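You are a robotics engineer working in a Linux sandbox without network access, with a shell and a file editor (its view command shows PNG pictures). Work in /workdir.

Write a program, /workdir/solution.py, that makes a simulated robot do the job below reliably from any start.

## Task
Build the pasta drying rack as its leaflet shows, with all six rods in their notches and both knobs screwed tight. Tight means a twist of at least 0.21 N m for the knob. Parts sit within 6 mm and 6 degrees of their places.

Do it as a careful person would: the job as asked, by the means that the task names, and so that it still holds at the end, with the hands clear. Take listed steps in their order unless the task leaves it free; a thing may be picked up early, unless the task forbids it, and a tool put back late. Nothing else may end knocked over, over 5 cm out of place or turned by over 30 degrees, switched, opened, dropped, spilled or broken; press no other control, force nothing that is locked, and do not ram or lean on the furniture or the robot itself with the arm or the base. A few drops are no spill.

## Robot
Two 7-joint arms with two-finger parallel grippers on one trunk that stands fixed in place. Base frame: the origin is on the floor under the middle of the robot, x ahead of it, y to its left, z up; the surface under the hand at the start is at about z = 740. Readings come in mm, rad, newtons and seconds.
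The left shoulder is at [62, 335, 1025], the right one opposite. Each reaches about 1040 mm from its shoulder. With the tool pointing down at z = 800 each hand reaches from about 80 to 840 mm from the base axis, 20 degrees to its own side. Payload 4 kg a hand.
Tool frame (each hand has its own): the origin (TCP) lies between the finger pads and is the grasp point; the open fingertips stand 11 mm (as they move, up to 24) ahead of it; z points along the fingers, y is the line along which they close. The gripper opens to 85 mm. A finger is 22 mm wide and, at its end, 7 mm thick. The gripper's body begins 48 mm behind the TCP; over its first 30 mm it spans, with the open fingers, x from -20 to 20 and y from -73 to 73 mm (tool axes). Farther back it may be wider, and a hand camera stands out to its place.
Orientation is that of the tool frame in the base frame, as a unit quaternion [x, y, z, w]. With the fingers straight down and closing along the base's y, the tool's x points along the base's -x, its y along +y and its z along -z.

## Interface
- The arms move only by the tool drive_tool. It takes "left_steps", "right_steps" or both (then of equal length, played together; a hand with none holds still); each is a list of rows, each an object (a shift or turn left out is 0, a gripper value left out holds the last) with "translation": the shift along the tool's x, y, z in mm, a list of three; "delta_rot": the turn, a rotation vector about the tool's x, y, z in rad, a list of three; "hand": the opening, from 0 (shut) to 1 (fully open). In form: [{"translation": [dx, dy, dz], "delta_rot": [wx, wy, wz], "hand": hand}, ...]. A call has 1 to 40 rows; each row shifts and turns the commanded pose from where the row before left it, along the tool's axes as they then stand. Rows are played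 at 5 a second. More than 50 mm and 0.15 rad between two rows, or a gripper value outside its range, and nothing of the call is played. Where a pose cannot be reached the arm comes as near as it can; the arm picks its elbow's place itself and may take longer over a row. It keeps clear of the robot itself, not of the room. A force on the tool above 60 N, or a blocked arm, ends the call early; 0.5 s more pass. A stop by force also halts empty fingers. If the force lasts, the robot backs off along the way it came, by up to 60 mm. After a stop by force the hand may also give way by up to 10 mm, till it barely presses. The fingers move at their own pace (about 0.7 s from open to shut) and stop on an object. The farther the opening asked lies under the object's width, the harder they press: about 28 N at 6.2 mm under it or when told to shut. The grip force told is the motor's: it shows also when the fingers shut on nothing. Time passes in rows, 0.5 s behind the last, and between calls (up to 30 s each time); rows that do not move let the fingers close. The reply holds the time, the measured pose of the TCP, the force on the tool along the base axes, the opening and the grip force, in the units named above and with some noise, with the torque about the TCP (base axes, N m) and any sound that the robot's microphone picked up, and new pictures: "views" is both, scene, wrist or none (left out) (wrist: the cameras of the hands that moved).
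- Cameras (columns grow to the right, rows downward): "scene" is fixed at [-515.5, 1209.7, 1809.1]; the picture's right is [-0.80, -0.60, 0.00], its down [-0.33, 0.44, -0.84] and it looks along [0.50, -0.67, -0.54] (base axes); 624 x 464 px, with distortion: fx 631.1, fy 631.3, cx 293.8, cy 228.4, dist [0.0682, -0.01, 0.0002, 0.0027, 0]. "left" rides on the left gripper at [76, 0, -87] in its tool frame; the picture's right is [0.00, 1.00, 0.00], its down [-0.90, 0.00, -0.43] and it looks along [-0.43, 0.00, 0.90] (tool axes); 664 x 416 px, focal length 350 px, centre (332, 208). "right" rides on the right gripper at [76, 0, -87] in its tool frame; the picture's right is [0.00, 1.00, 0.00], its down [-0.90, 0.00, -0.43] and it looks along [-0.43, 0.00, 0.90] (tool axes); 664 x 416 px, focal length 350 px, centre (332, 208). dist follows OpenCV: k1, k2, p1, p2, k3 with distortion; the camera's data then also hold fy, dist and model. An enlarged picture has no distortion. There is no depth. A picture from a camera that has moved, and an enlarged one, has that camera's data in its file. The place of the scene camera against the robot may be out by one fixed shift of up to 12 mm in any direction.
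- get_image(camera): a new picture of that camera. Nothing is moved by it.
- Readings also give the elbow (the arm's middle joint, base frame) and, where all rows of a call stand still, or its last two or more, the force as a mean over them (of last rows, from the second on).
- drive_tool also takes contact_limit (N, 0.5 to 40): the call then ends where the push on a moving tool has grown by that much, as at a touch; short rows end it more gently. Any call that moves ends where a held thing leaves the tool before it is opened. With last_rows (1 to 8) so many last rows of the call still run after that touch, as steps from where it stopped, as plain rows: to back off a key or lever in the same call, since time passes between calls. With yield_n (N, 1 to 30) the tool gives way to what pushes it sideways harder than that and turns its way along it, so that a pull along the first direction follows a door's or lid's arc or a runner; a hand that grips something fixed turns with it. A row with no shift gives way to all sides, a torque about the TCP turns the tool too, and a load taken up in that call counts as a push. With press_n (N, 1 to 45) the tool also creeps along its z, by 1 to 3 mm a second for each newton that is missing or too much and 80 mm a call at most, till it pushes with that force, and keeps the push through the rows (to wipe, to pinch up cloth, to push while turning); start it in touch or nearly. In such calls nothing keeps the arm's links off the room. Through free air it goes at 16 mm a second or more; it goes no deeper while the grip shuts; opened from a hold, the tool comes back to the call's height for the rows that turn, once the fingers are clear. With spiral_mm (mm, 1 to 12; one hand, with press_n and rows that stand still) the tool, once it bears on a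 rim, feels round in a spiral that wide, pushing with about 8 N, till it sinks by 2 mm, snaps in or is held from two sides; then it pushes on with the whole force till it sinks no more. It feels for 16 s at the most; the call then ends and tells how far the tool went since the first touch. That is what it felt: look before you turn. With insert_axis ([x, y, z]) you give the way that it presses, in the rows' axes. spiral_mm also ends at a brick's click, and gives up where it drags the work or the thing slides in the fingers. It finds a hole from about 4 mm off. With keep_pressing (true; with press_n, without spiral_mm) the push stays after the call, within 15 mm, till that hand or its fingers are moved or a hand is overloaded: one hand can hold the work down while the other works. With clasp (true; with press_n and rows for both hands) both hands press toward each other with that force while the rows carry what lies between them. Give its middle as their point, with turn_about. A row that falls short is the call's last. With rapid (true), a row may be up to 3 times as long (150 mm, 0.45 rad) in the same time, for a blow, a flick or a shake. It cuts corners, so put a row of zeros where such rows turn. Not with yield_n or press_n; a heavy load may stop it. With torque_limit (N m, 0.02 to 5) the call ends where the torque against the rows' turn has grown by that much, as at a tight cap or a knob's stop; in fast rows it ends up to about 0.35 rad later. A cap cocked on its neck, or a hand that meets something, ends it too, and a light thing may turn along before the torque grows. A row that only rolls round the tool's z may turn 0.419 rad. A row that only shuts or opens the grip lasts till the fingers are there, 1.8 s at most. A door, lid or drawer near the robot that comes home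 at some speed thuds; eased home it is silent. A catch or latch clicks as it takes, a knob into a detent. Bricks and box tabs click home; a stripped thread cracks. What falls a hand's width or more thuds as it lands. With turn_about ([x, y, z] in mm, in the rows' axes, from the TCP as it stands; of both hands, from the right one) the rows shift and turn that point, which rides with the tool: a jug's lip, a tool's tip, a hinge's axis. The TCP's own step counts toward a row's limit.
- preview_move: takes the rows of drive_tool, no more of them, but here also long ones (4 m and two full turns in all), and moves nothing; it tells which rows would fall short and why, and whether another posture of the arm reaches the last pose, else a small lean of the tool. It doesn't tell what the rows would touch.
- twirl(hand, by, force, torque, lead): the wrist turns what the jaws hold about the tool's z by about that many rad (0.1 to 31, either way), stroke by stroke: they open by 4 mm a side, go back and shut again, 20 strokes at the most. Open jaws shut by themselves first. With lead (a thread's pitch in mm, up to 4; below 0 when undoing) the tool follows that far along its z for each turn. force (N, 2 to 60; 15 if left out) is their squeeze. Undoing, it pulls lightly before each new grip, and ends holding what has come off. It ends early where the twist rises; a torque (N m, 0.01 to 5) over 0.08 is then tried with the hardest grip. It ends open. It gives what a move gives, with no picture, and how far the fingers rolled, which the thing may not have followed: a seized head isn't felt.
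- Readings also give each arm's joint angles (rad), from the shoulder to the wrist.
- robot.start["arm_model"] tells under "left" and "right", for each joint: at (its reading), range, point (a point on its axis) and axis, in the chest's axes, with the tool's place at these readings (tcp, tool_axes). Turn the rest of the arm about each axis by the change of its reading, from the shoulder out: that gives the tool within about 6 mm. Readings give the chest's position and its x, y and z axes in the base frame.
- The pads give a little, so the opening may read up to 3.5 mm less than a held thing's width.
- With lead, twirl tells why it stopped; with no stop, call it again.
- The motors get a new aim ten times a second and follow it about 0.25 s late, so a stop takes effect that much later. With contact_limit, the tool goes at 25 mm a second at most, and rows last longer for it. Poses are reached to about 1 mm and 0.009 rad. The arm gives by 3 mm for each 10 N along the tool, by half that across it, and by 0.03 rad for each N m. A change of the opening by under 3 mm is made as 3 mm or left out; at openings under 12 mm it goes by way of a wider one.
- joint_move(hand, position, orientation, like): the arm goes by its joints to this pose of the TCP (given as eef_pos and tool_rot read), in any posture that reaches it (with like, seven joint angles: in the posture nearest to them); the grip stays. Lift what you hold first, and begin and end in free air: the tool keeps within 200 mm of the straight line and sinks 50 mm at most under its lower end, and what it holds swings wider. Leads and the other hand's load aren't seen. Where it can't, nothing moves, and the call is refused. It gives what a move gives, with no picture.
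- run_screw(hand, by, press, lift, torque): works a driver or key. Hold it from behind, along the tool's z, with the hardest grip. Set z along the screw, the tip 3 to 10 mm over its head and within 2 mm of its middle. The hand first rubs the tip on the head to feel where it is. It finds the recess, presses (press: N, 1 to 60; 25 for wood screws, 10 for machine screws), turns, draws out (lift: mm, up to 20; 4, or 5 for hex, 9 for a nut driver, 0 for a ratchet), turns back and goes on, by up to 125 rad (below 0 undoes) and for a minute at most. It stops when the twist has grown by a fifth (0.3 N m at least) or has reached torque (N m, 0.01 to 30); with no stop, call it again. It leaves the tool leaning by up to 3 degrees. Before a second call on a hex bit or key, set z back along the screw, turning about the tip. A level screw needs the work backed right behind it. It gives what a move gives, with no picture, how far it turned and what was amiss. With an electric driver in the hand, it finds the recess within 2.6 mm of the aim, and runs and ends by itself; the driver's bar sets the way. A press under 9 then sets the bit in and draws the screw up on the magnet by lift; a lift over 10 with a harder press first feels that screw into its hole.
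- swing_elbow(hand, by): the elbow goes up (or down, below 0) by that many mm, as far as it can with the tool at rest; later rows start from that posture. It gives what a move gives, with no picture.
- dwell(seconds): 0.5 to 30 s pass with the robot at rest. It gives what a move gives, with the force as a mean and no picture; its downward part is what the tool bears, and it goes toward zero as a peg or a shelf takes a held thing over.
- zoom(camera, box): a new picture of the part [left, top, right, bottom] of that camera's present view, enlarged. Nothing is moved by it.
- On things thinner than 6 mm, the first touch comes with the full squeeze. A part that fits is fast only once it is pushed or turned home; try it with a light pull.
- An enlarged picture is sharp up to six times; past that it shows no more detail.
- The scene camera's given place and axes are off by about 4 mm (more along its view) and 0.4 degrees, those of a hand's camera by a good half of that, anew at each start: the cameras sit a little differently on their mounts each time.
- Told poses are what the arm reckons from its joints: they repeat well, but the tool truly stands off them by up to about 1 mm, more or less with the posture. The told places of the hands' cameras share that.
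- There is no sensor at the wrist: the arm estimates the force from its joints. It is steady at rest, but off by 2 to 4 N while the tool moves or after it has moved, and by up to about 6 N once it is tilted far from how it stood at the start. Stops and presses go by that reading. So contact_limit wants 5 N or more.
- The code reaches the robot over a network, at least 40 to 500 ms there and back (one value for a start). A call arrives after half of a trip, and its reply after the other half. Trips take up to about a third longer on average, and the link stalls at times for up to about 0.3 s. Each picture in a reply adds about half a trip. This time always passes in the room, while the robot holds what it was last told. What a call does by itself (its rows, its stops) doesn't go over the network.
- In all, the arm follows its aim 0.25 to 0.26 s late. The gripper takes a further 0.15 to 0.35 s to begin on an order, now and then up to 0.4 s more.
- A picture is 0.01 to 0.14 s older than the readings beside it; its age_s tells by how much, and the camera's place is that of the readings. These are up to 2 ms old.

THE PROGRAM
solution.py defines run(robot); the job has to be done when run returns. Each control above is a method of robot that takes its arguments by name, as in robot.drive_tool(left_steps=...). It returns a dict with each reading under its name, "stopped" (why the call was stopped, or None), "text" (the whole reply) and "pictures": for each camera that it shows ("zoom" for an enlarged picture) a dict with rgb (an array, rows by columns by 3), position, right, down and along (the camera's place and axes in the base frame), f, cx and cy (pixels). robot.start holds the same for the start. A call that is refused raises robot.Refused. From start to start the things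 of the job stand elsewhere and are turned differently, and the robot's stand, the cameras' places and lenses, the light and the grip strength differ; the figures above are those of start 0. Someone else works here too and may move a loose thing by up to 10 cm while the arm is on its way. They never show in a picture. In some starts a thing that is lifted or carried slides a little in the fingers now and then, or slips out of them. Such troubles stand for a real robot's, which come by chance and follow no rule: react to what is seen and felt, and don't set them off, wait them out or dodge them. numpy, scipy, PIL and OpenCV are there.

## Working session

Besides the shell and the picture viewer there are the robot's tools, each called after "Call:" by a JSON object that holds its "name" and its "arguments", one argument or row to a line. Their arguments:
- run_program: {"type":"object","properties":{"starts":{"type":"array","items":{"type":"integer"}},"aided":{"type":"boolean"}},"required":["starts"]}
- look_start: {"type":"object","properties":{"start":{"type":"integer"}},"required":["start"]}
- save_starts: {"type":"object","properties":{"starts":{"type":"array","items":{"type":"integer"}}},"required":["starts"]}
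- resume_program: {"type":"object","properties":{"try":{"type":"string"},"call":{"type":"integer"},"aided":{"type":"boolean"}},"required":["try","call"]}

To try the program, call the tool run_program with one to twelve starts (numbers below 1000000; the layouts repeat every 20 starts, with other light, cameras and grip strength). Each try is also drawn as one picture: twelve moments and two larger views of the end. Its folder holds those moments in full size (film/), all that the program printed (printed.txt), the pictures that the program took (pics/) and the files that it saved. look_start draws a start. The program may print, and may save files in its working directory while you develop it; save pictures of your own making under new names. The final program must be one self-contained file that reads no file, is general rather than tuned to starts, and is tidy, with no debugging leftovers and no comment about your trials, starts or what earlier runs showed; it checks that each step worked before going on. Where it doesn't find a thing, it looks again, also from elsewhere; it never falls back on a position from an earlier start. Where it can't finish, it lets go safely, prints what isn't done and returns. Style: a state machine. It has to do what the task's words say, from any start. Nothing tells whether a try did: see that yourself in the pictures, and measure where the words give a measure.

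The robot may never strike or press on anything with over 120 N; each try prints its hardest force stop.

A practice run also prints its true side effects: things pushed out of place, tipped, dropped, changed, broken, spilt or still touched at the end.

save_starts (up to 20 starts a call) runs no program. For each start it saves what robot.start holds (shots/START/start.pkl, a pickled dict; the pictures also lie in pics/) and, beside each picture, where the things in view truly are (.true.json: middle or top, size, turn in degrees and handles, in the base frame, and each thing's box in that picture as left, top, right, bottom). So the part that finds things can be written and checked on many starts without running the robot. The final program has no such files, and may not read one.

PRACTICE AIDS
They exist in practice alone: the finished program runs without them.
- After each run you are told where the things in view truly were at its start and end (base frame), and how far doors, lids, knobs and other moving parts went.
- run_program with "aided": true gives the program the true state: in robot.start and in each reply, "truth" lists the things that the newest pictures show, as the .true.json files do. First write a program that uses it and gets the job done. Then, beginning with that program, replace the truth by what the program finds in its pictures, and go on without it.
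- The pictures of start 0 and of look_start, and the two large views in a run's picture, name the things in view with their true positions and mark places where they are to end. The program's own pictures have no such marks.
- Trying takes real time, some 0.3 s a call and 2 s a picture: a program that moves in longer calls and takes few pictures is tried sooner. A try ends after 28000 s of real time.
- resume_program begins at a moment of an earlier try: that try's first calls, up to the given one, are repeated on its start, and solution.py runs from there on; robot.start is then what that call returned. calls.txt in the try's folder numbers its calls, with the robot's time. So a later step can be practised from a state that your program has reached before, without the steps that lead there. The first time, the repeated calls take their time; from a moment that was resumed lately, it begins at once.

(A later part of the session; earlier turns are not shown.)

```bash
cd /workdir; cat dev/p7_job.py | head -420
```

```text
# ----------------------------------------------------------------------------
# The job
# ----------------------------------------------------------------------------

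TOUCH = 8.0
THREAD_PITCH = 1.0
TIGHT = 0.30
SEATED = (4.5, 4.0)
ON_STUD = (10.0, 12.0)
ONE_END_IN = 7.5
SCREWED_DOWN = 3.0
HEADROOM = 45.0
PATIENCE = 7
PECKS = [(0, 0), (1, 0), (-1, 0), (0, 1), (0, -1), (2, 0), (-2, 0), *rectangle(2.2, 2.2)]


def between_pads(fit, width):
    """Can fingers at this opening be holding a shape that is so fitted in the tool's frame?"""
    pads = lattice((-9, 0, 9), (0,), fingertip(width) - np.arange(3, 40, 6), 0)
    return Clutter([(fit.shape, fit.pose)]).gaps(np.array(pads)).min() < 1


class State(enum.Enum):
    SURVEY = enum.auto()
    CHOOSE = enum.auto()
    APPROACH = enum.auto()
    PICK = enum.auto()
    SHOVE = enum.auto()
    LAY_DOWN = enum.auto()
    ALIGN = enum.auto()
    INSERT = enum.auto()
    SCREW = enum.auto()
    CHECK = enum.auto()
    REVIEW = enum.auto()
    RECOVER = enum.auto()
    FINISH = enum.auto()
    END = enum.auto()


class Job:
    """The state machine that builds the rack. Each state is a method that gives the next state."""

    def __init__(self, robot):
        self.robot = robot
        self.place = Workplace(robot)
        self.finder = Finder(self.place)
        self.plan = None
        self.way_out = None
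        self.stale = False
        self.reviewed = False
        self.progress, self.troubles, self.carries, self.alignments = 0, 0, 0, 0

    def run(self, state=State.SURVEY):
        while state is not State.END:
            try:
                state = getattr(self, state.name.lower())()
            except (Trouble, self.robot.Refused) as trouble:
                print(f"{state.name}: {trouble}")
                self.troubles += 1
                if state is State.FINISH:
                    state = State.END
                else:
                    state = State.RECOVER if self.troubles < PATIENCE + 2 else State.FINISH
        self.report()

    def report(self):
        left = Counter(slot.kind.name for slot in self.place.slots if not slot.done)
        if left:
            print("Not done:", ", ".join(f"{name} ({count})" for name, count in left.items()))
        else:
            print("The rack is built and both knobs are tight.")

    # Looking

    def loose_parts(self, kind):
        """The loose parts of a kind, after a close look at those that were not seen well."""
        loose = self.place.loose
        for part in [part for part in loose if part.kind is kind and not part.sure]:
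            if not self.finder.inspect(part):
                loose.remove(part)
        return [part for part in loose if part.kind is kind]

    def look_twice(self, hand, part):
        """Pictures of a part from here and from a little to the side, where the hand then stays."""
        views = [hand.look(part.corners)]
        for side in (65, -65, 35, -35):
            aside = shift(z=15) @ hand.tool @ shift(40 if part.kind is RODS else 0, side)
            if self.place.within_reach(hand, aside):
                hand.drive(aside)
                return views + [hand.look(part.corners)]
        return views

    def find_load(self, hand, view, far=True):
        """The held part's pose in the hand, or None. The pads fix it across; along them it may slide and swing."""
        load, views = hand.load, [view.in_tool_frame()]
        shape, across = load.kind.shape, np.abs(load.pose[1, :3]) > 0.8
        screens = [(body, inv(view.tool) @ pose) for body, pose in self.place.bodies()]

        def deviation(slack):
            if shape is KNOB:
                return spread(0.6 + slack / 3, (1 + slack, 1 + slack, 4 + slack))
            return spread(np.where(across, 0.7, slack + shape.axis), np.where(across, slack, 0.5))

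        best = unmoved = Fit(views, shape, load.pose, deviation(0.4), screens)
        if shape is ROD and unmoved.support > SURE:  # Only its width shows, which tells nothing finer.
            return unmoved.pose
        for slack in (3.0, 12.0):
            fit = Fit(views, shape, load.pose, deviation(slack), screens)
            if fit.support > best.support + (0.15 if shape is ROD else 0.08) and between_pads(fit, hand.width):
                best = fit
        if far and unmoved.support < SURE and shape is not KNOB:
            guesses = [turn("y", swing) @ load.pose @ shift(*slide * shape.axis)
                       for swing in range(-45, 46, 15) for slide in range(-90, 91, 15)]
            fit = best_fit(views, shape, guesses, deviation(6.0), screens)
            end_on = abs(unit(views[0].camera[:3, 3]) @ fit.pose[:3, :3] @ shape.axis) > 0.93
            if fit.support > SURE and fit.gain() > 1.25 * best.gain() and between_pads(fit, hand.width) and not end_on:
                best = fit
        return best.pose if best.support > SEEN else None

    def measure_load(self, hand, view):
        """Bring the held part's pose in the hand up to date; gives how far it has moved, in mm and degrees."""
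        before, pose = hand.load.pose, self.find_load(hand, view)
        hand.load.sure = pose is not None
        if pose is None:
            raise Trouble(f"the {hand.load.kind.name} can't be made out in the hand")
        hand.load.pose = pose
        return gap(before, pose)

    def measure_height(self, hand, seat):
        """How high the held part's nose still stands over the seat."""
        load, pose = hand.load, self.find_load(hand, hand.look(), far=False)
        load.pose = load.pose if pose is None else pose
        return apply(hand.tool @ load.pose, load.kind.nose)[:, 2].max() - apply(seat, load.kind.nose)[:, 2].max()

    def measure_supports(self, slot, views, mm):
        """Bring the rack's model into line with what these views show of a slot's supports."""
        place, parts = self.place, self.place.supports(slot)
        if not parts:
            fit = Fit(views, BASE, on_table(place.base), spread((mm, mm, 0.6), (0.1, 0.1, mm / 3)), place.bodies()[1:])
            if fit.length < IN_SIGHT:
                return False
            if fit.support < SEEN:
                raise Lost("the base is not where it was")
            place.move_rack(fit.pose @ inv(place.base))
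        found = False
        for part in parts:
            main = part.kind is parts[0].kind
            deviation = spread((mm, mm, 0.7), (0.3, 0.3, 0.8)) if main else spread((1, 1, 0.4), (0.2, 0.2, 0.8))
            fit = Fit(views, part.kind.shape, part.pose, deviation, place.bodies(part))
            if main and fit.length > (3 if found else 1) * IN_SIGHT and fit.support < LIKELY:
                raise Lost(f"a {part.kind.name} of the rack is not where it was")
            if fit.support < LIKELY or (main and fit.length < IN_SIGHT):
                continue
            if main and not found:
                top = apply(inv(part.pose), (place.base @ slot.pose)[:3, 3]) * (part.kind is POSTS)
                place.move_rack(shift(*(apply(fit.pose, top) - apply(part.pose, top))))
            part.pose, found = fit.pose, True
        return found or not parts

    # States

    def survey(self):
        """Look over the whole table."""
        if self.troubles >= PATIENCE:
            return State.FINISH
        self.finder.survey()
        self.stale = False
        return State.CHOOSE

    def choose(self):
        """Settle on the next part, its slot, the hand and the grip."""
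        place = self.place
        if self.stale:
            return State.SURVEY
        done = sum(slot.done for slot in place.slots)
        if done > self.progress:
            self.progress, self.troubles, self.carries = done, 0, 0
        slots = place.open_slots()
        self.carries += 1
        if not slots or self.carries > 3 * PATIENCE:
            return State.FINISH
        kind = slots[0].kind
        if kind is KEEPERS and len(slots) == 2 and not self.reviewed:
            return State.REVIEW

        place.settle([RODS])
        parts, free = self.loose_parts(kind), [slot for slot in slots if not slot.part]
        for part, slot in itertools.product(parts, free):
            part.normalise()
            if within(place.misfit(slot, part), ON_STUD if kind is KNOBS else SEATED):
                place.loose.remove(part)
                slot.part = part
                return State.CHOOSE
        tightening = first_of(place.tightening_plan(slot) for slot in slots if slot.part)
        self.plan = tightening or place.carry_plan(parts, free)
        if not self.plan:
            for part in parts:
                part.failed, part.sure = (), False
            parts = self.loose_parts(kind)
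            self.plan = place.carry_plan(parts, free) or place.shove_plan(parts)
        if not self.plan:
            raise Trouble(f"no {kind.name} is in sight that can be gripped and brought to its place")
        return State.APPROACH

    def approach(self):
        """Go to the part and see whether it and its neighbours still lie so that the grip will do."""
        place, part, pick = self.place, self.plan.part, self.plan.pick
        hand, kind = pick.hand, part.kind
        hand.grip(pick.grasp.opening)
        try:
            place.travel(hand, shift(*pick.door) @ part.pose @ pick.grasp.tool, pick.joints)
        except Blocked:
            part.failed += ((hand, pick.grasp),)
            return State.CHOOSE
        views = self.look_twice(hand, part)
        fit = refit(views, part, place.screens(part))
        if fit.support < SEEN:
            raise Lost(f"the {kind.name} is not where it was")
        part.pose = nearest_twin(fit.pose, kind.twins, part.pose)
        part.normalise()
        for other in place.loose:
            if other.sure and other is not part and gap(other.pose, part.pose)[0] < 80:
                fit = confirm(views, other, place.screens(other))
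                if fit.merit() > SURE:
                    other.pose = fit.pose
        access = place.access(hand, pick.grasp, kind.shape, part.pose, LIFT, place.clutter(part))
        if not access or not within(gap(part.pose, pick.pose), (25, 15)):
            return State.CHOOSE
        self.plan.pick = access
        return State.PICK if pick.grasp.width else State.SHOVE

    def pick(self):
        """Come down on the part by feel, grip it and lift it; a knob that sits on its stud stays there."""
        place, part, pick = self.place, self.plan.part, self.plan.pick
        hand, grasp = pick.hand, pick.grasp
        tool = pick.pose @ grasp.tool
        hand.drive(shift(*pick.door) @ tool)
        self.way_out = hand, hand.tool, grasp.opening
        hand.descend(shift(*pick.door * 0.4) @ tool, [(0, 0, fingertip(grasp.opening))], unit(pick.door), 0.7)
        hand.drive(tool, 5, contact_limit=TOUCH)
        hand.rest()
        if gap(hand.tool, tool)[0] > 3.5:
            part.failed += ((hand, grasp),)
            raise Lost(f"the fingers met something on their way to the {part.kind.name}")
        hand.grip(0)
        hand.rest()
        if abs(hand.width - grasp.width) > 4:
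            part.failed += ((hand, grasp),)
            raise Lost(f"the fingers missed the {part.kind.name}")
        if part in place.built:
            return State.SCREW

        place.loose.remove(part)
        hand.load, hand.load_width = Part(part.kind, inv(hand.tool) @ part.pose), hand.width
        hand.load.pose[1, 3] = 0.0
        self.way_out = hand, shift(z=LIFT) @ hand.tool, grasp.opening
        hand.nudge(LIFT * UP, 15)
        self.way_out, self.alignments = None, 0
        if not within(self.measure_load(hand, hand.look()), (15, 12)):
            raise Trouble(f"the {part.kind.name} has slid in the fingers")
        return State.ALIGN if self.plan.slot else State.LAY_DOWN

    def shove(self):
        """Press lightly on the part with shut fingers and drag it into the clear."""
        part, press, end = self.plan.part, self.plan.pick, self.plan.put
        hand, tool = press.hand, press.pose @ press.grasp.tool
        hand.drive(shift(*press.door) @ tool)
        self.way_out = hand, hand.tool, 0.0
        hand.drive(shift(z=12) @ tool)
        hand.drive(shift(z=-7) @ tool, 2, contact_limit=TOUCH - 2)
        hand.nudge((*(end.pose - press.pose)[:2, 3], 0), 2, press_n=TOUCH - 2)
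        hand.nudge(12 * UP)
        self.leave()
        part.pose = shift(*(end.pose - press.pose)[:2, 3] / (2 if part.kind is RODS else 1)) @ part.pose
        part.failed, part.sure = (), False
        return State.CHOOSE

    def lay_down(self):
        """Set the held part on its free place; by feel alone if its pose in the hand is unknown or allows no better."""
        place, put = self.place, self.plan.put
        hand, load = put.hand, put.hand.load
        tool = put.pose @ put.grasp.tool
        self.come_over(put, tool, LIFT)
        pose = self.find_load(hand, hand.look())
        load.pose = inv(put.grasp.tool) if pose is None else pose
        if pose is not None and (adapted := place.as_held(put, put.pose, LIFT)):
            put, tool = adapted, put.pose @ inv(pose)
            place.travel(hand, shift(z=LIFT) @ tool, put.joints)
            hand.drive(shift(z=LIFT if self.stale else 14) @ tool)
        else:
            self.stale = True
        self.way_out = hand, shift(z=LIFT) @ tool, put.grasp.opening
        for _ in range(3):
            hand.drive(shift(z=-4) @ tool, 3, contact_limit=TOUCH - 2)
            if hand.tool[2, 3] < tool[2, 3] + 10:
                break
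        place.loose.append(self.let_go(put))
        return State.CHOOSE

    def come_over(self, access, tool, height):
        """Carry the load to this height over a pose of the tool or, since it may slide on the way, to well above it."""
        with contextlib.suppress(Blocked):
            return self.place.travel(access.hand, shift(z=height + HEADROOM) @ tool, access.joints)
        self.place.travel(access.hand, shift(z=height) @ tool, access.joints)

    def let_go(self, access):
        """Ease off, open and leave; gives the part as it was left."""
        hand = access.hand
        hand.rest()
        if hand.force[2] > 4:
            hand.nudge(0.3 * (hand.force[2] - 2) * UP)
        part = Part(hand.load.kind, hand.tool @ hand.load.pose)
        hand.load = None
        self.way_out = hand, shift(*access.door) @ hand.tool, access.grasp.opening
        self.leave()
        return part

    def leave(self):
        """Go back into free air the way the hand came, with open fingers unless they hold a part."""
        hand, tool, opening = self.way_out
        self.way_out = None
        if not hand.load:
            hand.grip(opening)
        hand.drive(tool, 15)

    def align(self):
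        """Hold the part over its seat and measure both, from two places; begin again if the part slides meanwhile."""
        place, slot, put = self.place, self.plan.slot, self.plan.put
        hand, kind = put.hand, slot.kind
        self.alignments += 1
        seat = place.seat(slot, put.pose)
        self.come_over(put, seat @ put.grasp.tool, kind.hover)
        self.measure_load(hand, hand.look())
        put = place.as_held(put, seat, kind.hover)
        if not put or self.alignments > 3:
            raise Trouble(f"the {kind.name} has slid too far in the fingers")
        self.plan.put = put
        place.travel(hand, shift(z=kind.hover) @ seat @ inv(hand.load.pose), put.joints)
        views = []
        for x, y, up in kind.sights:
            tool = shift(z=kind.hover + up) @ seat @ inv(hand.load.pose)
            tool = shift(*(x * unit(tool[:3, 0] * (1, 1, 0)) + y * tool[:3, 1])) @ tool
            if not place.within_reach(hand, tool, 1.0):
                tool = shift(z=kind.hover) @ seat @ inv(hand.load.pose) @ shift(y=np.sign(y) * 30)
            hand.drive(tool)
            views.append(hand.look())
            if not within(self.measure_load(hand, views[-1]), (8, 6)):
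                hand.nudge(HEADROOM * UP)
                return State.ALIGN
            found = self.measure_supports(slot, views, 4.0 - len(views))
            seat = place.seat(slot, seat)
        if not found:
            raise Lost(f"the place for the {kind.name} is not in sight")
        hand.drive(shift(z=kind.hover + kind.sights[-1][2]) @ seat @ inv(hand.load.pose))
        return State.INSERT

    def insert(self):
        """Lower the part by feel; where it lands on a rim, try again a little to one side."""
        slot, put = self.plan.slot, self.plan.put
        hand, kind = put.hand, slot.kind
        seat = self.place.seat(slot, put.pose)
        home = ONE_END_IN if kind is RODS and self.alignments > 1 else kind.home
        for x, y in np.multiply(PECKS[:5] if self.alignments == 1 else PECKS, kind.play):
            tool = seat @ inv(hand.load.pose)
            self.way_out = hand, shift(z=kind.hover) @ tool, put.grasp.opening
            tool = shift(*x * np.cross(tool[:3, 1], UP) + y * tool[:3, 1]) @ tool
            hand.descend(shift(z=kind.entry + 3) @ tool, apply(hand.load.pose, kind.nose))
            hand.drive(shift(z=kind.stop) @ tool, kind.pace, contact_limit=TOUCH)
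            height = self.measure_height(hand, seat)
            if height > home and kind is POSTS:
                hand.feel_in()
                height = self.measure_height(hand, seat)
            if height > home:
                hand.nudge(max(kind.entry + 3 - height, 3) * UP, 8)
            elif kind is KNOBS:
                slot.part, slot.tight, hand.load = Part(kind, hand.tool @ hand.load.pose), False, None
                return State.SCREW
            else:
                slot.part = self.let_go(put)
                return State.CHECK
        self.leave()
        if self.alignments < 2:
            return State.ALIGN
        raise Trouble(f"the {kind.name} doesn't go in")

    def screw(self):
        """Turn the knob, which the fingers hold on its stud, till the twist rises with the knob down on the keeper."""
        place, slot, put = self.place, self.plan.slot, self.plan.put
        hand, knob = put.hand, slot.part
        seat = place.seat(slot)
        for _ in range(8):
            self.way_out = hand, shift(*put.door) @ hand.tool, KNOB_OPENING
            stopped = hand.twirl(3 * np.pi, TIGHT, THREAD_PITCH)
            fit = confirm([hand.look()], knob, place.screens(knob))
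            if fit.support < LIKELY:
                place.loose.append(Part(KNOBS, knob.pose, sure=False))
                slot.part = None
                raise Lost("the knob is not on its stud")
            knob.pose = fit.pose
            if stopped and knob.pose[2, 3] - seat[2, 3] < SCREWED_DOWN:
                slot.tight = True
                self.way_out = hand, shift(*put.door) @ hand.tool, KNOB_OPENING
                self.leave()
                return State.CHECK
            hand.nudge(knob.pose[:3, 3] - (hand.tool @ inv(put.grasp.tool))[:3, 3])
            if stopped:
                hand.twirl(-2 * np.pi, TIGHT, -THREAD_PITCH)
        raise Trouble("the knob doesn't come tight")

    def check(self):
        """Does the part sit in its seat? One that was let go part of the way in may have dropped home."""
        place, slot = self.place, self.plan.slot
        hand, part = self.plan.put.hand, slot.part
        views = self.look_twice(hand, part)
        guesses = [part]
        if not within(place.misfit(slot, part), SEATED):
            guesses.append(Part(part.kind, place.seat(slot, part.pose)))
        fit = max((confirm(views, guess, place.screens(part)) for guess in guesses), key=Fit.gain)
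```

```bash
cd /workdir; sed -n 420,480p dev/p7_job.py; cat dev/p6_find.py
```

```text
        fit = max((confirm(views, guess, place.screens(part)) for guess in guesses), key=Fit.gain)
        if fit.support > SEEN:
            part.pose = fit.pose
            self.measure_supports(slot, views, 2.0)
            part.pose = fit.pose
            part.normalise()
        if fit.support < SEEN or not within(place.misfit(slot, part), SEATED):
            slot.part, part.sure = None, False
            place.loose.append(part)
        return State.CHOOSE

    def review(self):
        """Before the keepers shut them in: do all rods still lie in their notches?"""
        place = self.place
        slots = [slot for slot in place.slots if slot.kind is RODS]
        views = self.finder.close_views(np.vstack([slot.part.corners for slot in slots]), 330, place.screens())
        self.measure_supports(slots[0], views, 3.0)
        place.settle([RODS])
        self.reviewed = True
        for slot in slots:
            fit = confirm(views, slot.part, place.screens(slot.part))
            if fit.support < LIKELY or not within(place.misfit(slot, Part(RODS, fit.pose)), SEATED):
                place.loose.append(Part(RODS, fit.pose, sure=False))
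                slot.part = None
        return State.CHOOSE

    def recover(self):
        """Get clear of the work, lay back what the hand holds, and look at everything anew."""
        self.stale = True
        for hand in self.place.hands:
            hand.still = False
            with contextlib.suppress(Lost):
                hand.rest()
        if self.way_out:
            self.leave()
        if self.plan and self.plan.pick.hand.load:
            self.plan.put, self.plan.slot = self.plan.pick, None
            return State.LAY_DOWN
        return State.SURVEY

    def finish(self):
        """Set down what is still held, by feel, and stand both arms clear."""
        if self.way_out:
            self.leave()
        for hand in self.place.hands:
            if hand.load:
                hand.nudge((TABLE_Z - hand.tool[2, 3]) * UP, 5, contact_limit=TOUCH)
                self.let_go(self.plan.pick)
        for hand in self.place.hands:
            self.place.park(hand)
        return State.END


def run(robot):
    Job(robot).run()


# ----------------------------------------------------------------------------
# Finding things on the table
# ----------------------------------------------------------------------------

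SURE, SEEN, LIKELY = 0.66, 0.55, 0.45  # shares of a shape's edges that pictures bear out
IN_SIGHT = 150.0  # the length of edge that tells whether a bar is there


def ramp(values, low, high):
    return np.clip((values - low) / (high - low), 0, 1)


class Plane:
    """Pictures laid flat on a level plane: for each cell its edge, how light it is and what colour it has."""

    CELL = 2.0
    XS, YS = np.arange(150, 860, CELL), np.arange(-520, 800, CELL)

    def __init__(self, views, z, screens=()):
        points = np.stack(np.broadcast_arrays(self.XS, self.YS[:, None], z), -1)
        layers = sum(self.lay_flat(view, points, screens) for view in views)
        layers /= np.maximum(layers[..., :1], 1)
        left, top, width, height = cv2.boundingRect((layers[..., 0] > 0).astype(np.uint8))
        self.layers = layers[top:top + height + 1, left:left + width + 1]
        self.corner = np.array([self.XS[left], self.YS[top]])
        self.z = z

    @staticmethod
    def lay_flat(view, points, screens):
        coarse = points[1::3, 1::3]
        seen = view.sees(coarse.reshape(-1, 3), screens).reshape(coarse.shape[:2]).astype(np.uint8)
        seen = cv2.resize(cv2.erode(seen, np.ones((2, 2))), points.shape[1::-1], interpolation=cv2.INTER_NEAREST) > 0
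        pixels = np.clip(view.project(points)[0], -9, 9999)
        colour = np.log(view.sample(view.smooth, pixels) - 12)
        gx, gy = (cv2.Sobel(colour, -1, *order) / 8 for order in ((1, 0), (0, 1)))
        power = (gx ** 2 + gy ** 2).sum(-1) + 0.07 ** 2
        warmth, light = cv2.split(view.sample(view.tones, pixels))
        layers = [seen, (gx ** 2 - gy ** 2).sum(-1) / power, 2 * (gx * gy).sum(-1) / power,
                  ramp(warmth, -0.42, -0.25), ramp(-warmth, 0.48, 0.62) * ramp(light, -0.9, -0.5), light]
        return np.stack(layers, -1).astype(np.float32) * seen[..., None]

    def sweep(self, yaws, scores, count, apart):
        """The best (score, pose) of some score maps over all places and yaws, lying well apart."""
        found = []
        for yaw in yaws:
            rot = turn("z", -yaw)[:2, :2]
            corners = np.array([(0, 0), (1, 0), (0, 1), (1, 1)]) * self.layers.shape[1::-1] @ rot.T
            size = np.ceil(np.ptp(corners, axis=0)).astype(int)
            layers = [cv2.warpAffine(self.layers[..., k:k + 3], np.c_[rot, -corners.min(0)], size) for k in (0, 3)]
            score = scores(Layers(*cv2.split(layers[0]), *cv2.split(layers[1]), yaw))
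            rows, columns = np.nonzero((score >= cv2.dilate(score, np.ones((7, 25)))) & (score > 0.1))
            for k in np.argsort(-score[rows, columns])[:count]:
                x, y = self.corner + self.CELL * ((columns[k], rows[k]) + corners.min(0)) @ rot
                found.append((score[rows[k], columns[k]], shift(x, y, self.z) @ turn("z", yaw)))
        return distinct(found, apart)[:count]


def distinct(found, apart):
    """The best of scored poses, leaving out those within apart = (along, across, degrees) of a better one."""
    kept, inverses = [], np.empty((0, 4, 4))
    for score, pose in sorted(found, key=lambda each: -each[0]):
        offsets = np.abs(inverses @ pose)
        turns = np.degrees(np.arctan2(offsets[:, 1, 0], offsets[:, 0, 0]))
        if not (np.c_[offsets[:, :2, 3], turns] <= apart).all(1).any():
            kept.append((score, pose))
            inverses = np.r_[inverses, [inv(pose)]]
    return kept


class Layers:
    """A plane's maps, turned so that a yaw runs along their rows. What no picture shows counts as undecided."""

    def __init__(self, seen, cos, sin, wood, blue, light, yaw):
        edge = cos * np.float32(np.cos(np.radians(2 * yaw))) + sin * np.float32(np.sin(np.radians(2 * yaw)))
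        unseen = 1 - seen
        self.along = cv2.dilate(np.maximum(-edge, 0), np.ones((2, 1))) + 0.25 * unseen
        self.across = cv2.dilate(np.maximum(edge, 0), np.ones((1, 2))) + 0.25 * unseen
        self.seen, self.wood, self.blue, self.light = seen, wood + 0.5 * unseen, blue + 0.3 * unseen, light

    @staticmethod
    def mean(layer, length, width, *offsets):
        """The mean over a rectangle round each cell, or one map for each offset (mm) of the rectangle."""
        mean = cv2.blur(layer, [2 * int(side / Plane.CELL / 2) + 1 for side in (length, width)])
        return [np.roll(mean, (round(-y / Plane.CELL), round(-x / Plane.CELL)), (0, 1)) for x, y in offsets] or mean

    def outline(self, length, width, slack=0):
        """How well the sides and ends of a rectangle show."""
        sides = self.mean(self.along, 0.85 * length, 0, (0, width / 2), (0, -width / 2))
        across = cv2.dilate(self.across, np.ones((1, int(2 * slack / Plane.CELL) + 1)))
        ends = self.mean(across, 0, 0.8 * width, (length / 2, 0), (-length / 2, 0))
        return np.sqrt(np.abs(sides[0] * sides[1])) * (0.4 + 0.3 * (ends[0] + ends[1]))

    def base(self):
        return self.outline(280, 170, 2) * self.mean(self.wood, 270, 160)

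    def board(self):
        return self.outline(330, 260, 2) * ramp(self.mean(self.blue, 320, 250), 0.05, 0.35)

    def bar(self):
        return np.max([self.outline(222, width, 8) * self.mean(self.wood, 200, width - 5) ** 2
                       for width in (12, 20, 24, 28, 36)], 0)

    def leaflet(self):
        """Its lower edge runs across the rows, with the table before it and at both ends."""
        front, sheet = self.mean(self.wood, 12, 400, (-9, 0), (9, 0))
        ends = self.mean(self.wood, 12, 30, (9, 228), (9, -228))
        table = self.mean(self.wood, 40, 60, (-25, 0))[0]
        board = self.mean(self.blue, 40, 400, (25, 0))[0]
        return np.maximum(front - sheet, 0) * (1 + ends[0] + ends[1]) / 3 * table * (1 - board)

    def knob(self):
        """A grey spot on the table, darker or less like wood than what is round it."""
        light, wood, blue = (self.mean(layer, 20, 20) for layer in (self.light, self.wood, self.blue))
        darker = np.tanh(3 * (self.mean(self.light, 6, 6, *circle(25, 12)) - light))
        contrast = np.maximum(darker, 0.8 * (self.mean(self.wood, 6, 6, *circle(25, 12)) - wood)).mean(0)
        table = ramp(self.mean(self.wood + self.blue, 80, 80), 0.2, 0.55)
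        return contrast * table * (1 - wood) * (1 - 0.5 * blue) * self.mean(self.seen, 24, 24) ** 2


def best_fit(views, shape, guesses, deviation, screens):
    """The best of the fits from these guesses, of which the likeliest are fitted a second time."""
    fits = sorted((Fit(views, shape, guess, deviation, screens) for guess in guesses), key=Fit.gain)
    return max((Fit(views, shape, fit.pose, deviation / 2, screens) for fit in fits[-3:]), key=Fit.gain)


def level_fit(views, shape, guess, screens):
    """The fit of a thing that stands flat on the table."""
    return best_fit(views, shape, [guess], spread((4, 4, 1.5), (0.2, 0.2, 1.5)), screens)


def find_boards(views):
    places = Plane(views, TRAY_Z).sweep(np.arange(-21, 22, 1.5), Layers.board, 2, (250, 200, 90))
    fits = [level_fit(views, BOARD, pose, ()) for _, pose in places]
    return [Tray(fit.pose, CRADLES if fit.pose[1, 3] < 50 else RIM) for fit in fits if fit.support > 0.4]


def find_leaflet(views):
    places = Plane(views, TABLE_Z).sweep(np.arange(-36, 37, 1.5), Layers.leaflet, 6, (60, 300, 90))
    return next((pose @ turn("z", -90) @ turn("x", -29) for _, pose in places if pose[0, 3] > 520), None)


def find_base(views, guesses, cargo, screens):
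    """The base's fit, near one of the guesses or anywhere else; cargo is what stands on it, in its frame."""
    places = Plane(views, TABLE_Z + 18, screens).sweep(np.arange(0, 180, 1.5), Layers.base, 4, (40, 40, 15))
    fits = [level_fit(views, BASE, guess, screens + [(shape, guess @ pose) for shape, pose in cargo])
            for guess in guesses + [pose @ shift(z=36) for _, pose in places]]
    return max(fits, key=Fit.merit, default=None)


def bar_places(views, z, screens):
    """Where some bar seems to lie with its top at about this height, likeliest first: the top's middle, x along it."""
    found = []
    for view in views:
        found += Plane([view], z, screens).sweep(range(0, 180, 2), Layers.bar, 14, (70, 12, 12))
    return [pose for _, pose in distinct(found, (25, 10, 6))]


@functools.cache
def lying(kind):
    """A bar's ways to lie with its top in the origin and its length along x."""
    ways = [turn("z", flip - heading(rest[:3, :3] @ kind.shape.axis)) @ shift(z=-2 * rest[2, 3]) @ rest
            for rest in kind.rests for flip in (0, 180) if rest[2, 3] < 20]
    return ways[:1] if kind in (RODS, KEEPERS) else ways


def fit_bar(views, kind, guesses, along, across, degrees, screens):
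    """The best fit from these guesses, with deviations along and across the bar and of its direction."""
    axis = kind.shape.axis
    deviation = spread(np.where(axis, along, across), np.where(axis, 6.0, degrees))
    return best_fit(views, kind.shape, guesses, deviation, screens)


def levelled(views, fit, screens):
    """A bar's roll shows poorly, and one that lies mostly lies on a side: prefer such a fit if it is about as good."""
    shape, up = fit.shape, fit.pose[2, :3]
    if shape is ROD or abs(up @ shape.axis) > 0.5:
        return fit
    sides = np.eye(3)[shape.axis == 0]
    roll = np.radians((heading(sides @ up) + 45) % 90 - 45)
    guess = fit.pose @ twist(np.r_[0, 0, 0, roll * np.cross(*sides)])
    level = best_fit(views, shape, [guess], spread(3.5, 1.0 - 0.3 * shape.axis), screens)
    return level if level.gain() > 0.85 * fit.gain() else fit


def refit(views, part, screens):
    """Fit a part anew, also as it might be mistaken: a bar end for end, rolled over or shifted along."""
    if part.kind is KNOBS:
        guesses = [part.pose @ turn("z", phase) for phase in (-15, 0, 15)]
        return best_fit(views, KNOB, guesses, spread(2.5, (5, 5, 6)), screens)
    turns = [frame((inv(lying(part.kind)[0]) @ way)[:3, :3]) for way in lying(part.kind)]
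    guesses = [part.pose @ shift(*slide * part.kind.shape.axis) @ rot for slide in (-11, 0, 11) for rot in turns]
    return levelled(views, fit_bar(views, part.kind, guesses, 4.0, 3.0, 1.2, screens), screens)


def confirm(views, part, screens):
    """Fit a part that should lie within a few millimetres of where it is thought to be."""
    if part.kind is KNOBS:
        return refit(views, part, screens)
    return levelled(views, best_fit(views, part.kind.shape, [part.pose], spread(2.5, 1.3), screens), screens)


def likeness(views, kind, fit, screens):
    """How well a fitted bar shows in wide pictures: by its edges, and by being of its own sort of wood all over."""
    offsets = np.diag(kind.shape.extent * (1 - kind.shape.axis)) / 2
    points = apply(fit.pose, (part_balls(kind.shape)[:, None, :3] + np.r_[offsets, -offsets]).reshape(-1, 3))
    tones = np.vstack([view.sample(view.tones, view.project(points[:, None])[0])[view.sees(points, screens), 0]
                       for view in views])
    if len(tones) < len(points) / 2:
        return 0.0
    pale = ramp(np.median(tones @ (2, 1)), -0.65, -0.1)
    wood = ramp(tones[:, 0], -0.42, -0.28).mean()
    return fit.merit() * wood * min(1.0, 0.4 + 1.2 * (1 - pale if kind is ARMS else pale))


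def overlap(points, bodies):
    """Do many of these points lie in one of the bodies?"""
    return any((Clutter([body]).gaps(np.c_[points, np.zeros(len(points))]) < 5).mean() > 0.4 for body in bodies)


def select(scored, wanted, bodies, least):
    """Of scored parts the best that take up no other thing's room, and no more of a kind than are wanted."""
    parts = []
    for score, part in sorted(scored, key=lambda each: -each[0]):
        core = apply(part.pose, part_balls(part.kind.shape)[:, :3])
        if (score > least and part.kind in lacking(wanted, parts)
                and not overlap(core, bodies + [other.body for other in parts])):
            parts.append(part)
    return parts


def lacking(wanted, parts):
    """The wanted kinds (one entry for each part) that are left when these parts are counted."""
    return list((Counter(wanted) - Counter(part.kind for part in parts)).elements())


def find_bars(views, wanted, z, tilt, screens, rivals):
    """Bars of the wanted kinds at about this height and up to about this tilt, or better ones of the scored rivals."""
    line = np.linspace(-100, 100, 9)[:, None] * X - 7 * UP
    scored = list(rivals)
    for place in bar_places(views, z, screens)[:12 + 2 * len(wanted)]:
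        sure = select(scored, wanted, screens, SURE)
        if not overlap(apply(place, line), screens + [part.body for part in sure]):
            for kind in dict.fromkeys(lacking(wanted, sure)):
                fit = fit_bar(views, kind, [place @ way for way in lying(kind)], 8.0, 3.5 + tilt, tilt, screens)
                scored.append((likeness(views, kind, fit, screens), Part(kind, fit.pose)))
    parts = select(scored, wanted, screens, LIKELY)
    for part in parts:
        part.pose = refit(views, part, screens + [other.body for other in parts if other is not part]).pose
    return parts


def dark_ball(views, middle, reach, screens=()):
    """Where within reach of this point the pictures best show a knob's dark outline, and how well."""
    steps = np.linspace(-reach, reach, 23)
    points = middle + np.stack(np.meshgrid(steps, steps, steps), -1).reshape(-1, len(steps), 3)
    scores = []
    for view in views:
        if not view.sees(middle + 14 * np.r_[np.eye(3), -np.eye(3)[:2]], screens).all():
            continue
        pixels, depth = view.project(points)
        zoom, corner = 2 * depth.mean() / view.focal, view.project(middle)[0]
        patch = cv2.warpAffine(view.smooth[..., 0], np.c_[zoom * np.eye(2), 130 - zoom * corner], (260, 260),
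                               borderMode=cv2.BORDER_REPLICATE)
        slope = np.dstack([cv2.Sobel(np.log(cv2.blur(patch, (2, 2))), -1, *order) for order in ((1, 0), (0, 1))])
        rim = 0
        for ray in np.array(circle(1.0)):
            stretch = cv2.line(np.zeros((75, 75), np.uint8), *np.rint(37 + np.outer((28, 36), ray)).astype(int), 1)
            rim += cv2.dilate(np.tanh(np.maximum(slope @ ray, 0) * max(0.75, 0.6 * zoom)) ** 2, stretch, borderValue=0)
        scores.append(view.sample(cv2.blur(rim / 24, (5, 5)), 130 + zoom * (pixels - corner)))
    if not scores:
        return 0.0, middle
    score = np.mean(scores, 0) * (1 - 0.05 * (norm(points - middle) / reach) ** 2)
    return score.max(), points.reshape(-1, 3)[np.argmax(score)]


def find_knobs(views, z, screens):
    """What may be knobs at about this height, scored; how they lie takes a closer look."""
    scored = []
    for spot, place in Plane(views, z, screens).sweep([0], Layers.knob, 8, (25, 25, 90)):
        outline, middle = dark_ball(views, place[:3, 3], 16, screens)
        if middle[0] > NEAREST_TABLE + 10:
            scored.append((np.sqrt(spot * outline), Part(KNOBS, shift(*middle), sure=False)))
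    return scored


def fit_knob(views, middle, screens):
    """The fit of a knob that lies any way round near this point."""
    for reach in (28, 8):
        middle = dark_ball(views, middle, reach)[1]
    turns = [turn("z", yaw) @ turn("y", tilt) @ turn("z", phase) for tilt in range(0, 181, 30) for phase in (0, 22.5)
             for yaw in np.linspace(0, 360, max(1, round(12 * np.sin(np.radians(tilt)))), endpoint=False)]
    return best_fit(views, KNOB, [shift(*middle) @ rot for rot in turns], spread(1.8, (9, 9, 7)), screens)


class Finder:
    """Looks over the table and tells the workplace what lies where."""

    TARGETS = {"right": [(510, -290), (390, -140)],
               "left": [(620, 130), (430, 120), (390, 350), (390, 560), (560, 480)]}
    CALIBRATION_SIGHTS = ((0, 300, (180,)), (90, 240, (90, 135)), (180, 300, (180, 0)), (270, 240, (270, 225)))

    def __init__(self, place):
        self.place = place
        self.uncalibrated = list(place.hands)
        self.surveys = 0
        self.phantoms = []

    def survey(self):
        place = self.place
        sights = self.overview()
        views = [view for _, view in sights]
        self.find_rack(views)
        for hand in list(self.uncalibrated):
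            self.calibrate(hand, [view for owner, view in sights if owner is hand])
        for hand, view in sights:
            view.camera = view.tool @ hand.mount
        self.find_parts(views)
        self.find_trays(views)

    def overview(self):
        """Wide pictures of the whole table, (hand, view); each time from somewhat other places."""
        place, sights = self.place, []
        aside = np.array([*circle(35, 5)[2 * self.surveys % 5], 0]) * (self.surveys > 0)
        self.surveys += 1
        for hand in reversed(place.hands):
            targets = [((*target, TRAY_Z) + aside, 450) for target in self.TARGETS[hand.side]]
            if hand.side == "left" and place.built:
                targets += [(apply(place.base, (x, 0, 150)), 330) for x in (-70, 70)]
            for target, reach in targets:
                if place.visit(hand, place.vantages(hand, target, reach, (165, 180, 195), (0, 10, 20), (180,))):
                    sights.append((hand, hand.look()))
        return sights

    def find_rack(self, views):
        place = self.place
        leaflet = find_leaflet(views)
        place.leaflet = place.leaflet if leaflet is None else leaflet
        if place.leaflet is None:
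            raise Lost("the leaflet is not in sight")
        cargo = [(part.kind.shape, inv(place.base) @ part.pose) for part in place.built]
        fit = find_base(views, [] if place.base is None else [on_table(place.base)], cargo, [(LEAFLET, place.leaflet)])
        if not fit or fit.support < 0.4:
            raise Lost("the base is not in sight")
        place.base = on_table(fit.pose if place.base is None else nearest_twin(fit.pose, HALF_TURNS, place.base))
        place.settle()

    def calibrate(self, hand, wide_views):
        """Learn how the camera sits on the hand from the wide pictures that show the base and from closer ones."""
        place = self.place
        fits = [Fit([view], BASE, place.base, spread(3.0, 1.0)) for view in wide_views]
        views = [view for view, fit in zip(wide_views, fits) if fit.support > SEEN and fit.length > 700]
        middle = place.base[:3, 3] - 15 * UP
        own_side = (heading(hand.arm.shoulder - middle),)
        for yaw, reach, bearings in self.CALIBRATION_SIGHTS:
            yaws = (yaw - 20, yaw, yaw + 20)
            options = (place.vantages(hand, middle, reach, yaws, (15, 30), bearings)
                       or place.vantages(hand, middle, reach + 40, yaws, (20, 40), own_side))
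            if place.visit(hand, options):
                views.append(hand.look())
        place.base = on_table(calibrate(hand, views, BASE, place.base, spread((5, 5, 1), (0.15, 0.15, 3))))
        self.uncalibrated.remove(hand)

    def find_trays(self, views):
        known = {tray.fence: tray for tray in self.place.trays}
        for tray in find_boards(views):
            if tray.fence not in known or gap(tray.pose, known[tray.fence].pose)[0] > 10:
                known[tray.fence] = tray
                tray.line_up(self.place.loose)
        self.place.trays = list(known.values())

    def find_parts(self, views):
        """Find again the parts that lie where they did or in their seats, then search for the others."""
        place = self.place
        for slot in place.slots:
            if slot.part and slot.kind is not KNOBS and not place.bears(slot):
                fit = confirm(views, slot.part, place.screens(slot.part))
                if fit.length > IN_SIGHT and fit.support < LIKELY:
                    slot.part = None
        wanted = [slot.kind for slot in place.slots if not slot.part]
        seated = [Part(slot.kind, place.seat(slot), sure=False) for slot in place.open_slots()]
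        scored = [self.recognise(views, part) for part in place.loose + seated if part.kind is not KNOBS]
        scored += [(1.0, Part(KNOBS, part.pose, part.failed, sure=False)) for part in place.loose if part.kind is KNOBS]
        place.loose = select(scored, wanted, [], SURE)
        for z, tilt in ((TRAY_Z + 19, 1.5), (TRAY_Z + 30, 6.0), (place.base[2, 3] + 175, 5.0), (TRAY_Z + 55, 9.0)):
            if bars := [kind for kind in lacking(wanted, place.loose) if kind is not KNOBS]:
                place.loose += filter(place.holds_up, find_bars(views, bars, z, tilt, place.screens(), scored))
        for z in (TRAY_Z + 10, place.base[2, 3] + 185):
            if knobs := [kind for kind in lacking(wanted, place.loose) if kind is KNOBS]:
                scored = [(score * 0.8 ** sum(norm(part.pose[:3, 3] - each) < 25 for each in self.phantoms), part)
                          for score, part in find_knobs(views, z, place.screens()) if place.holds_up(part)]
                place.loose += select(scored, knobs, place.screens(), LIKELY)

    def recognise(self, views, part):
        """How well wide pictures show a bar where it is thought to be, and the bar as they show it."""
        screens = self.place.screens(part)
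        fit = confirm(views, part, screens)
        return likeness(views, part.kind, fit, screens), Part(part.kind, fit.pose, part.failed, part.sure)

    def close_views(self, points, reach, screens=()):
        """Up to three enlarged pictures of the points from well different sides, past the screens."""
        place, middle = self.place, points.mean(0)
        hand = place.hands[int(middle[1] < -100)]

        def eye(vantage):
            return (vantage[1] @ hand.mount)[:3, 3]

        def effort(vantage):
            return vantage[0] + norm(vantage[2] - hand.joints)

        options = place.vantages(hand, middle, reach, range(60, 301, 40), (15, 35), range(0, 360, 45))
        options = [option for option in options
                   if not any(hidden(shape, pose, eye(option), middle[None] + 20 * UP)[0] for shape, pose in screens)]
        views = []
        while len(views) < 3 and place.visit(hand, sorted(options, key=effort)):
            views.append(hand.look(points))
            options = [each for each in options if angle(views[-1].camera[:3, 3] - middle, eye(each) - middle) > 32]
        return views

    def inspect(self, part):
        """Take a close look at a part; is it there?"""
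        screens, middle = self.place.screens(part), part.pose[:3, 3]
        if part.kind is KNOBS:
            fit = fit_knob(self.close_views(middle + 32 * np.r_[np.eye(3), -np.eye(3)], 220, screens), middle, screens)
        else:
            fit = refit(self.close_views(part.corners, 280, screens), part, screens)
        if fit.merit() < SEEN:
            self.phantoms.append(middle)
            return False
        part.pose, part.sure = fit.pose, True
        part.normalise()
        return True
```

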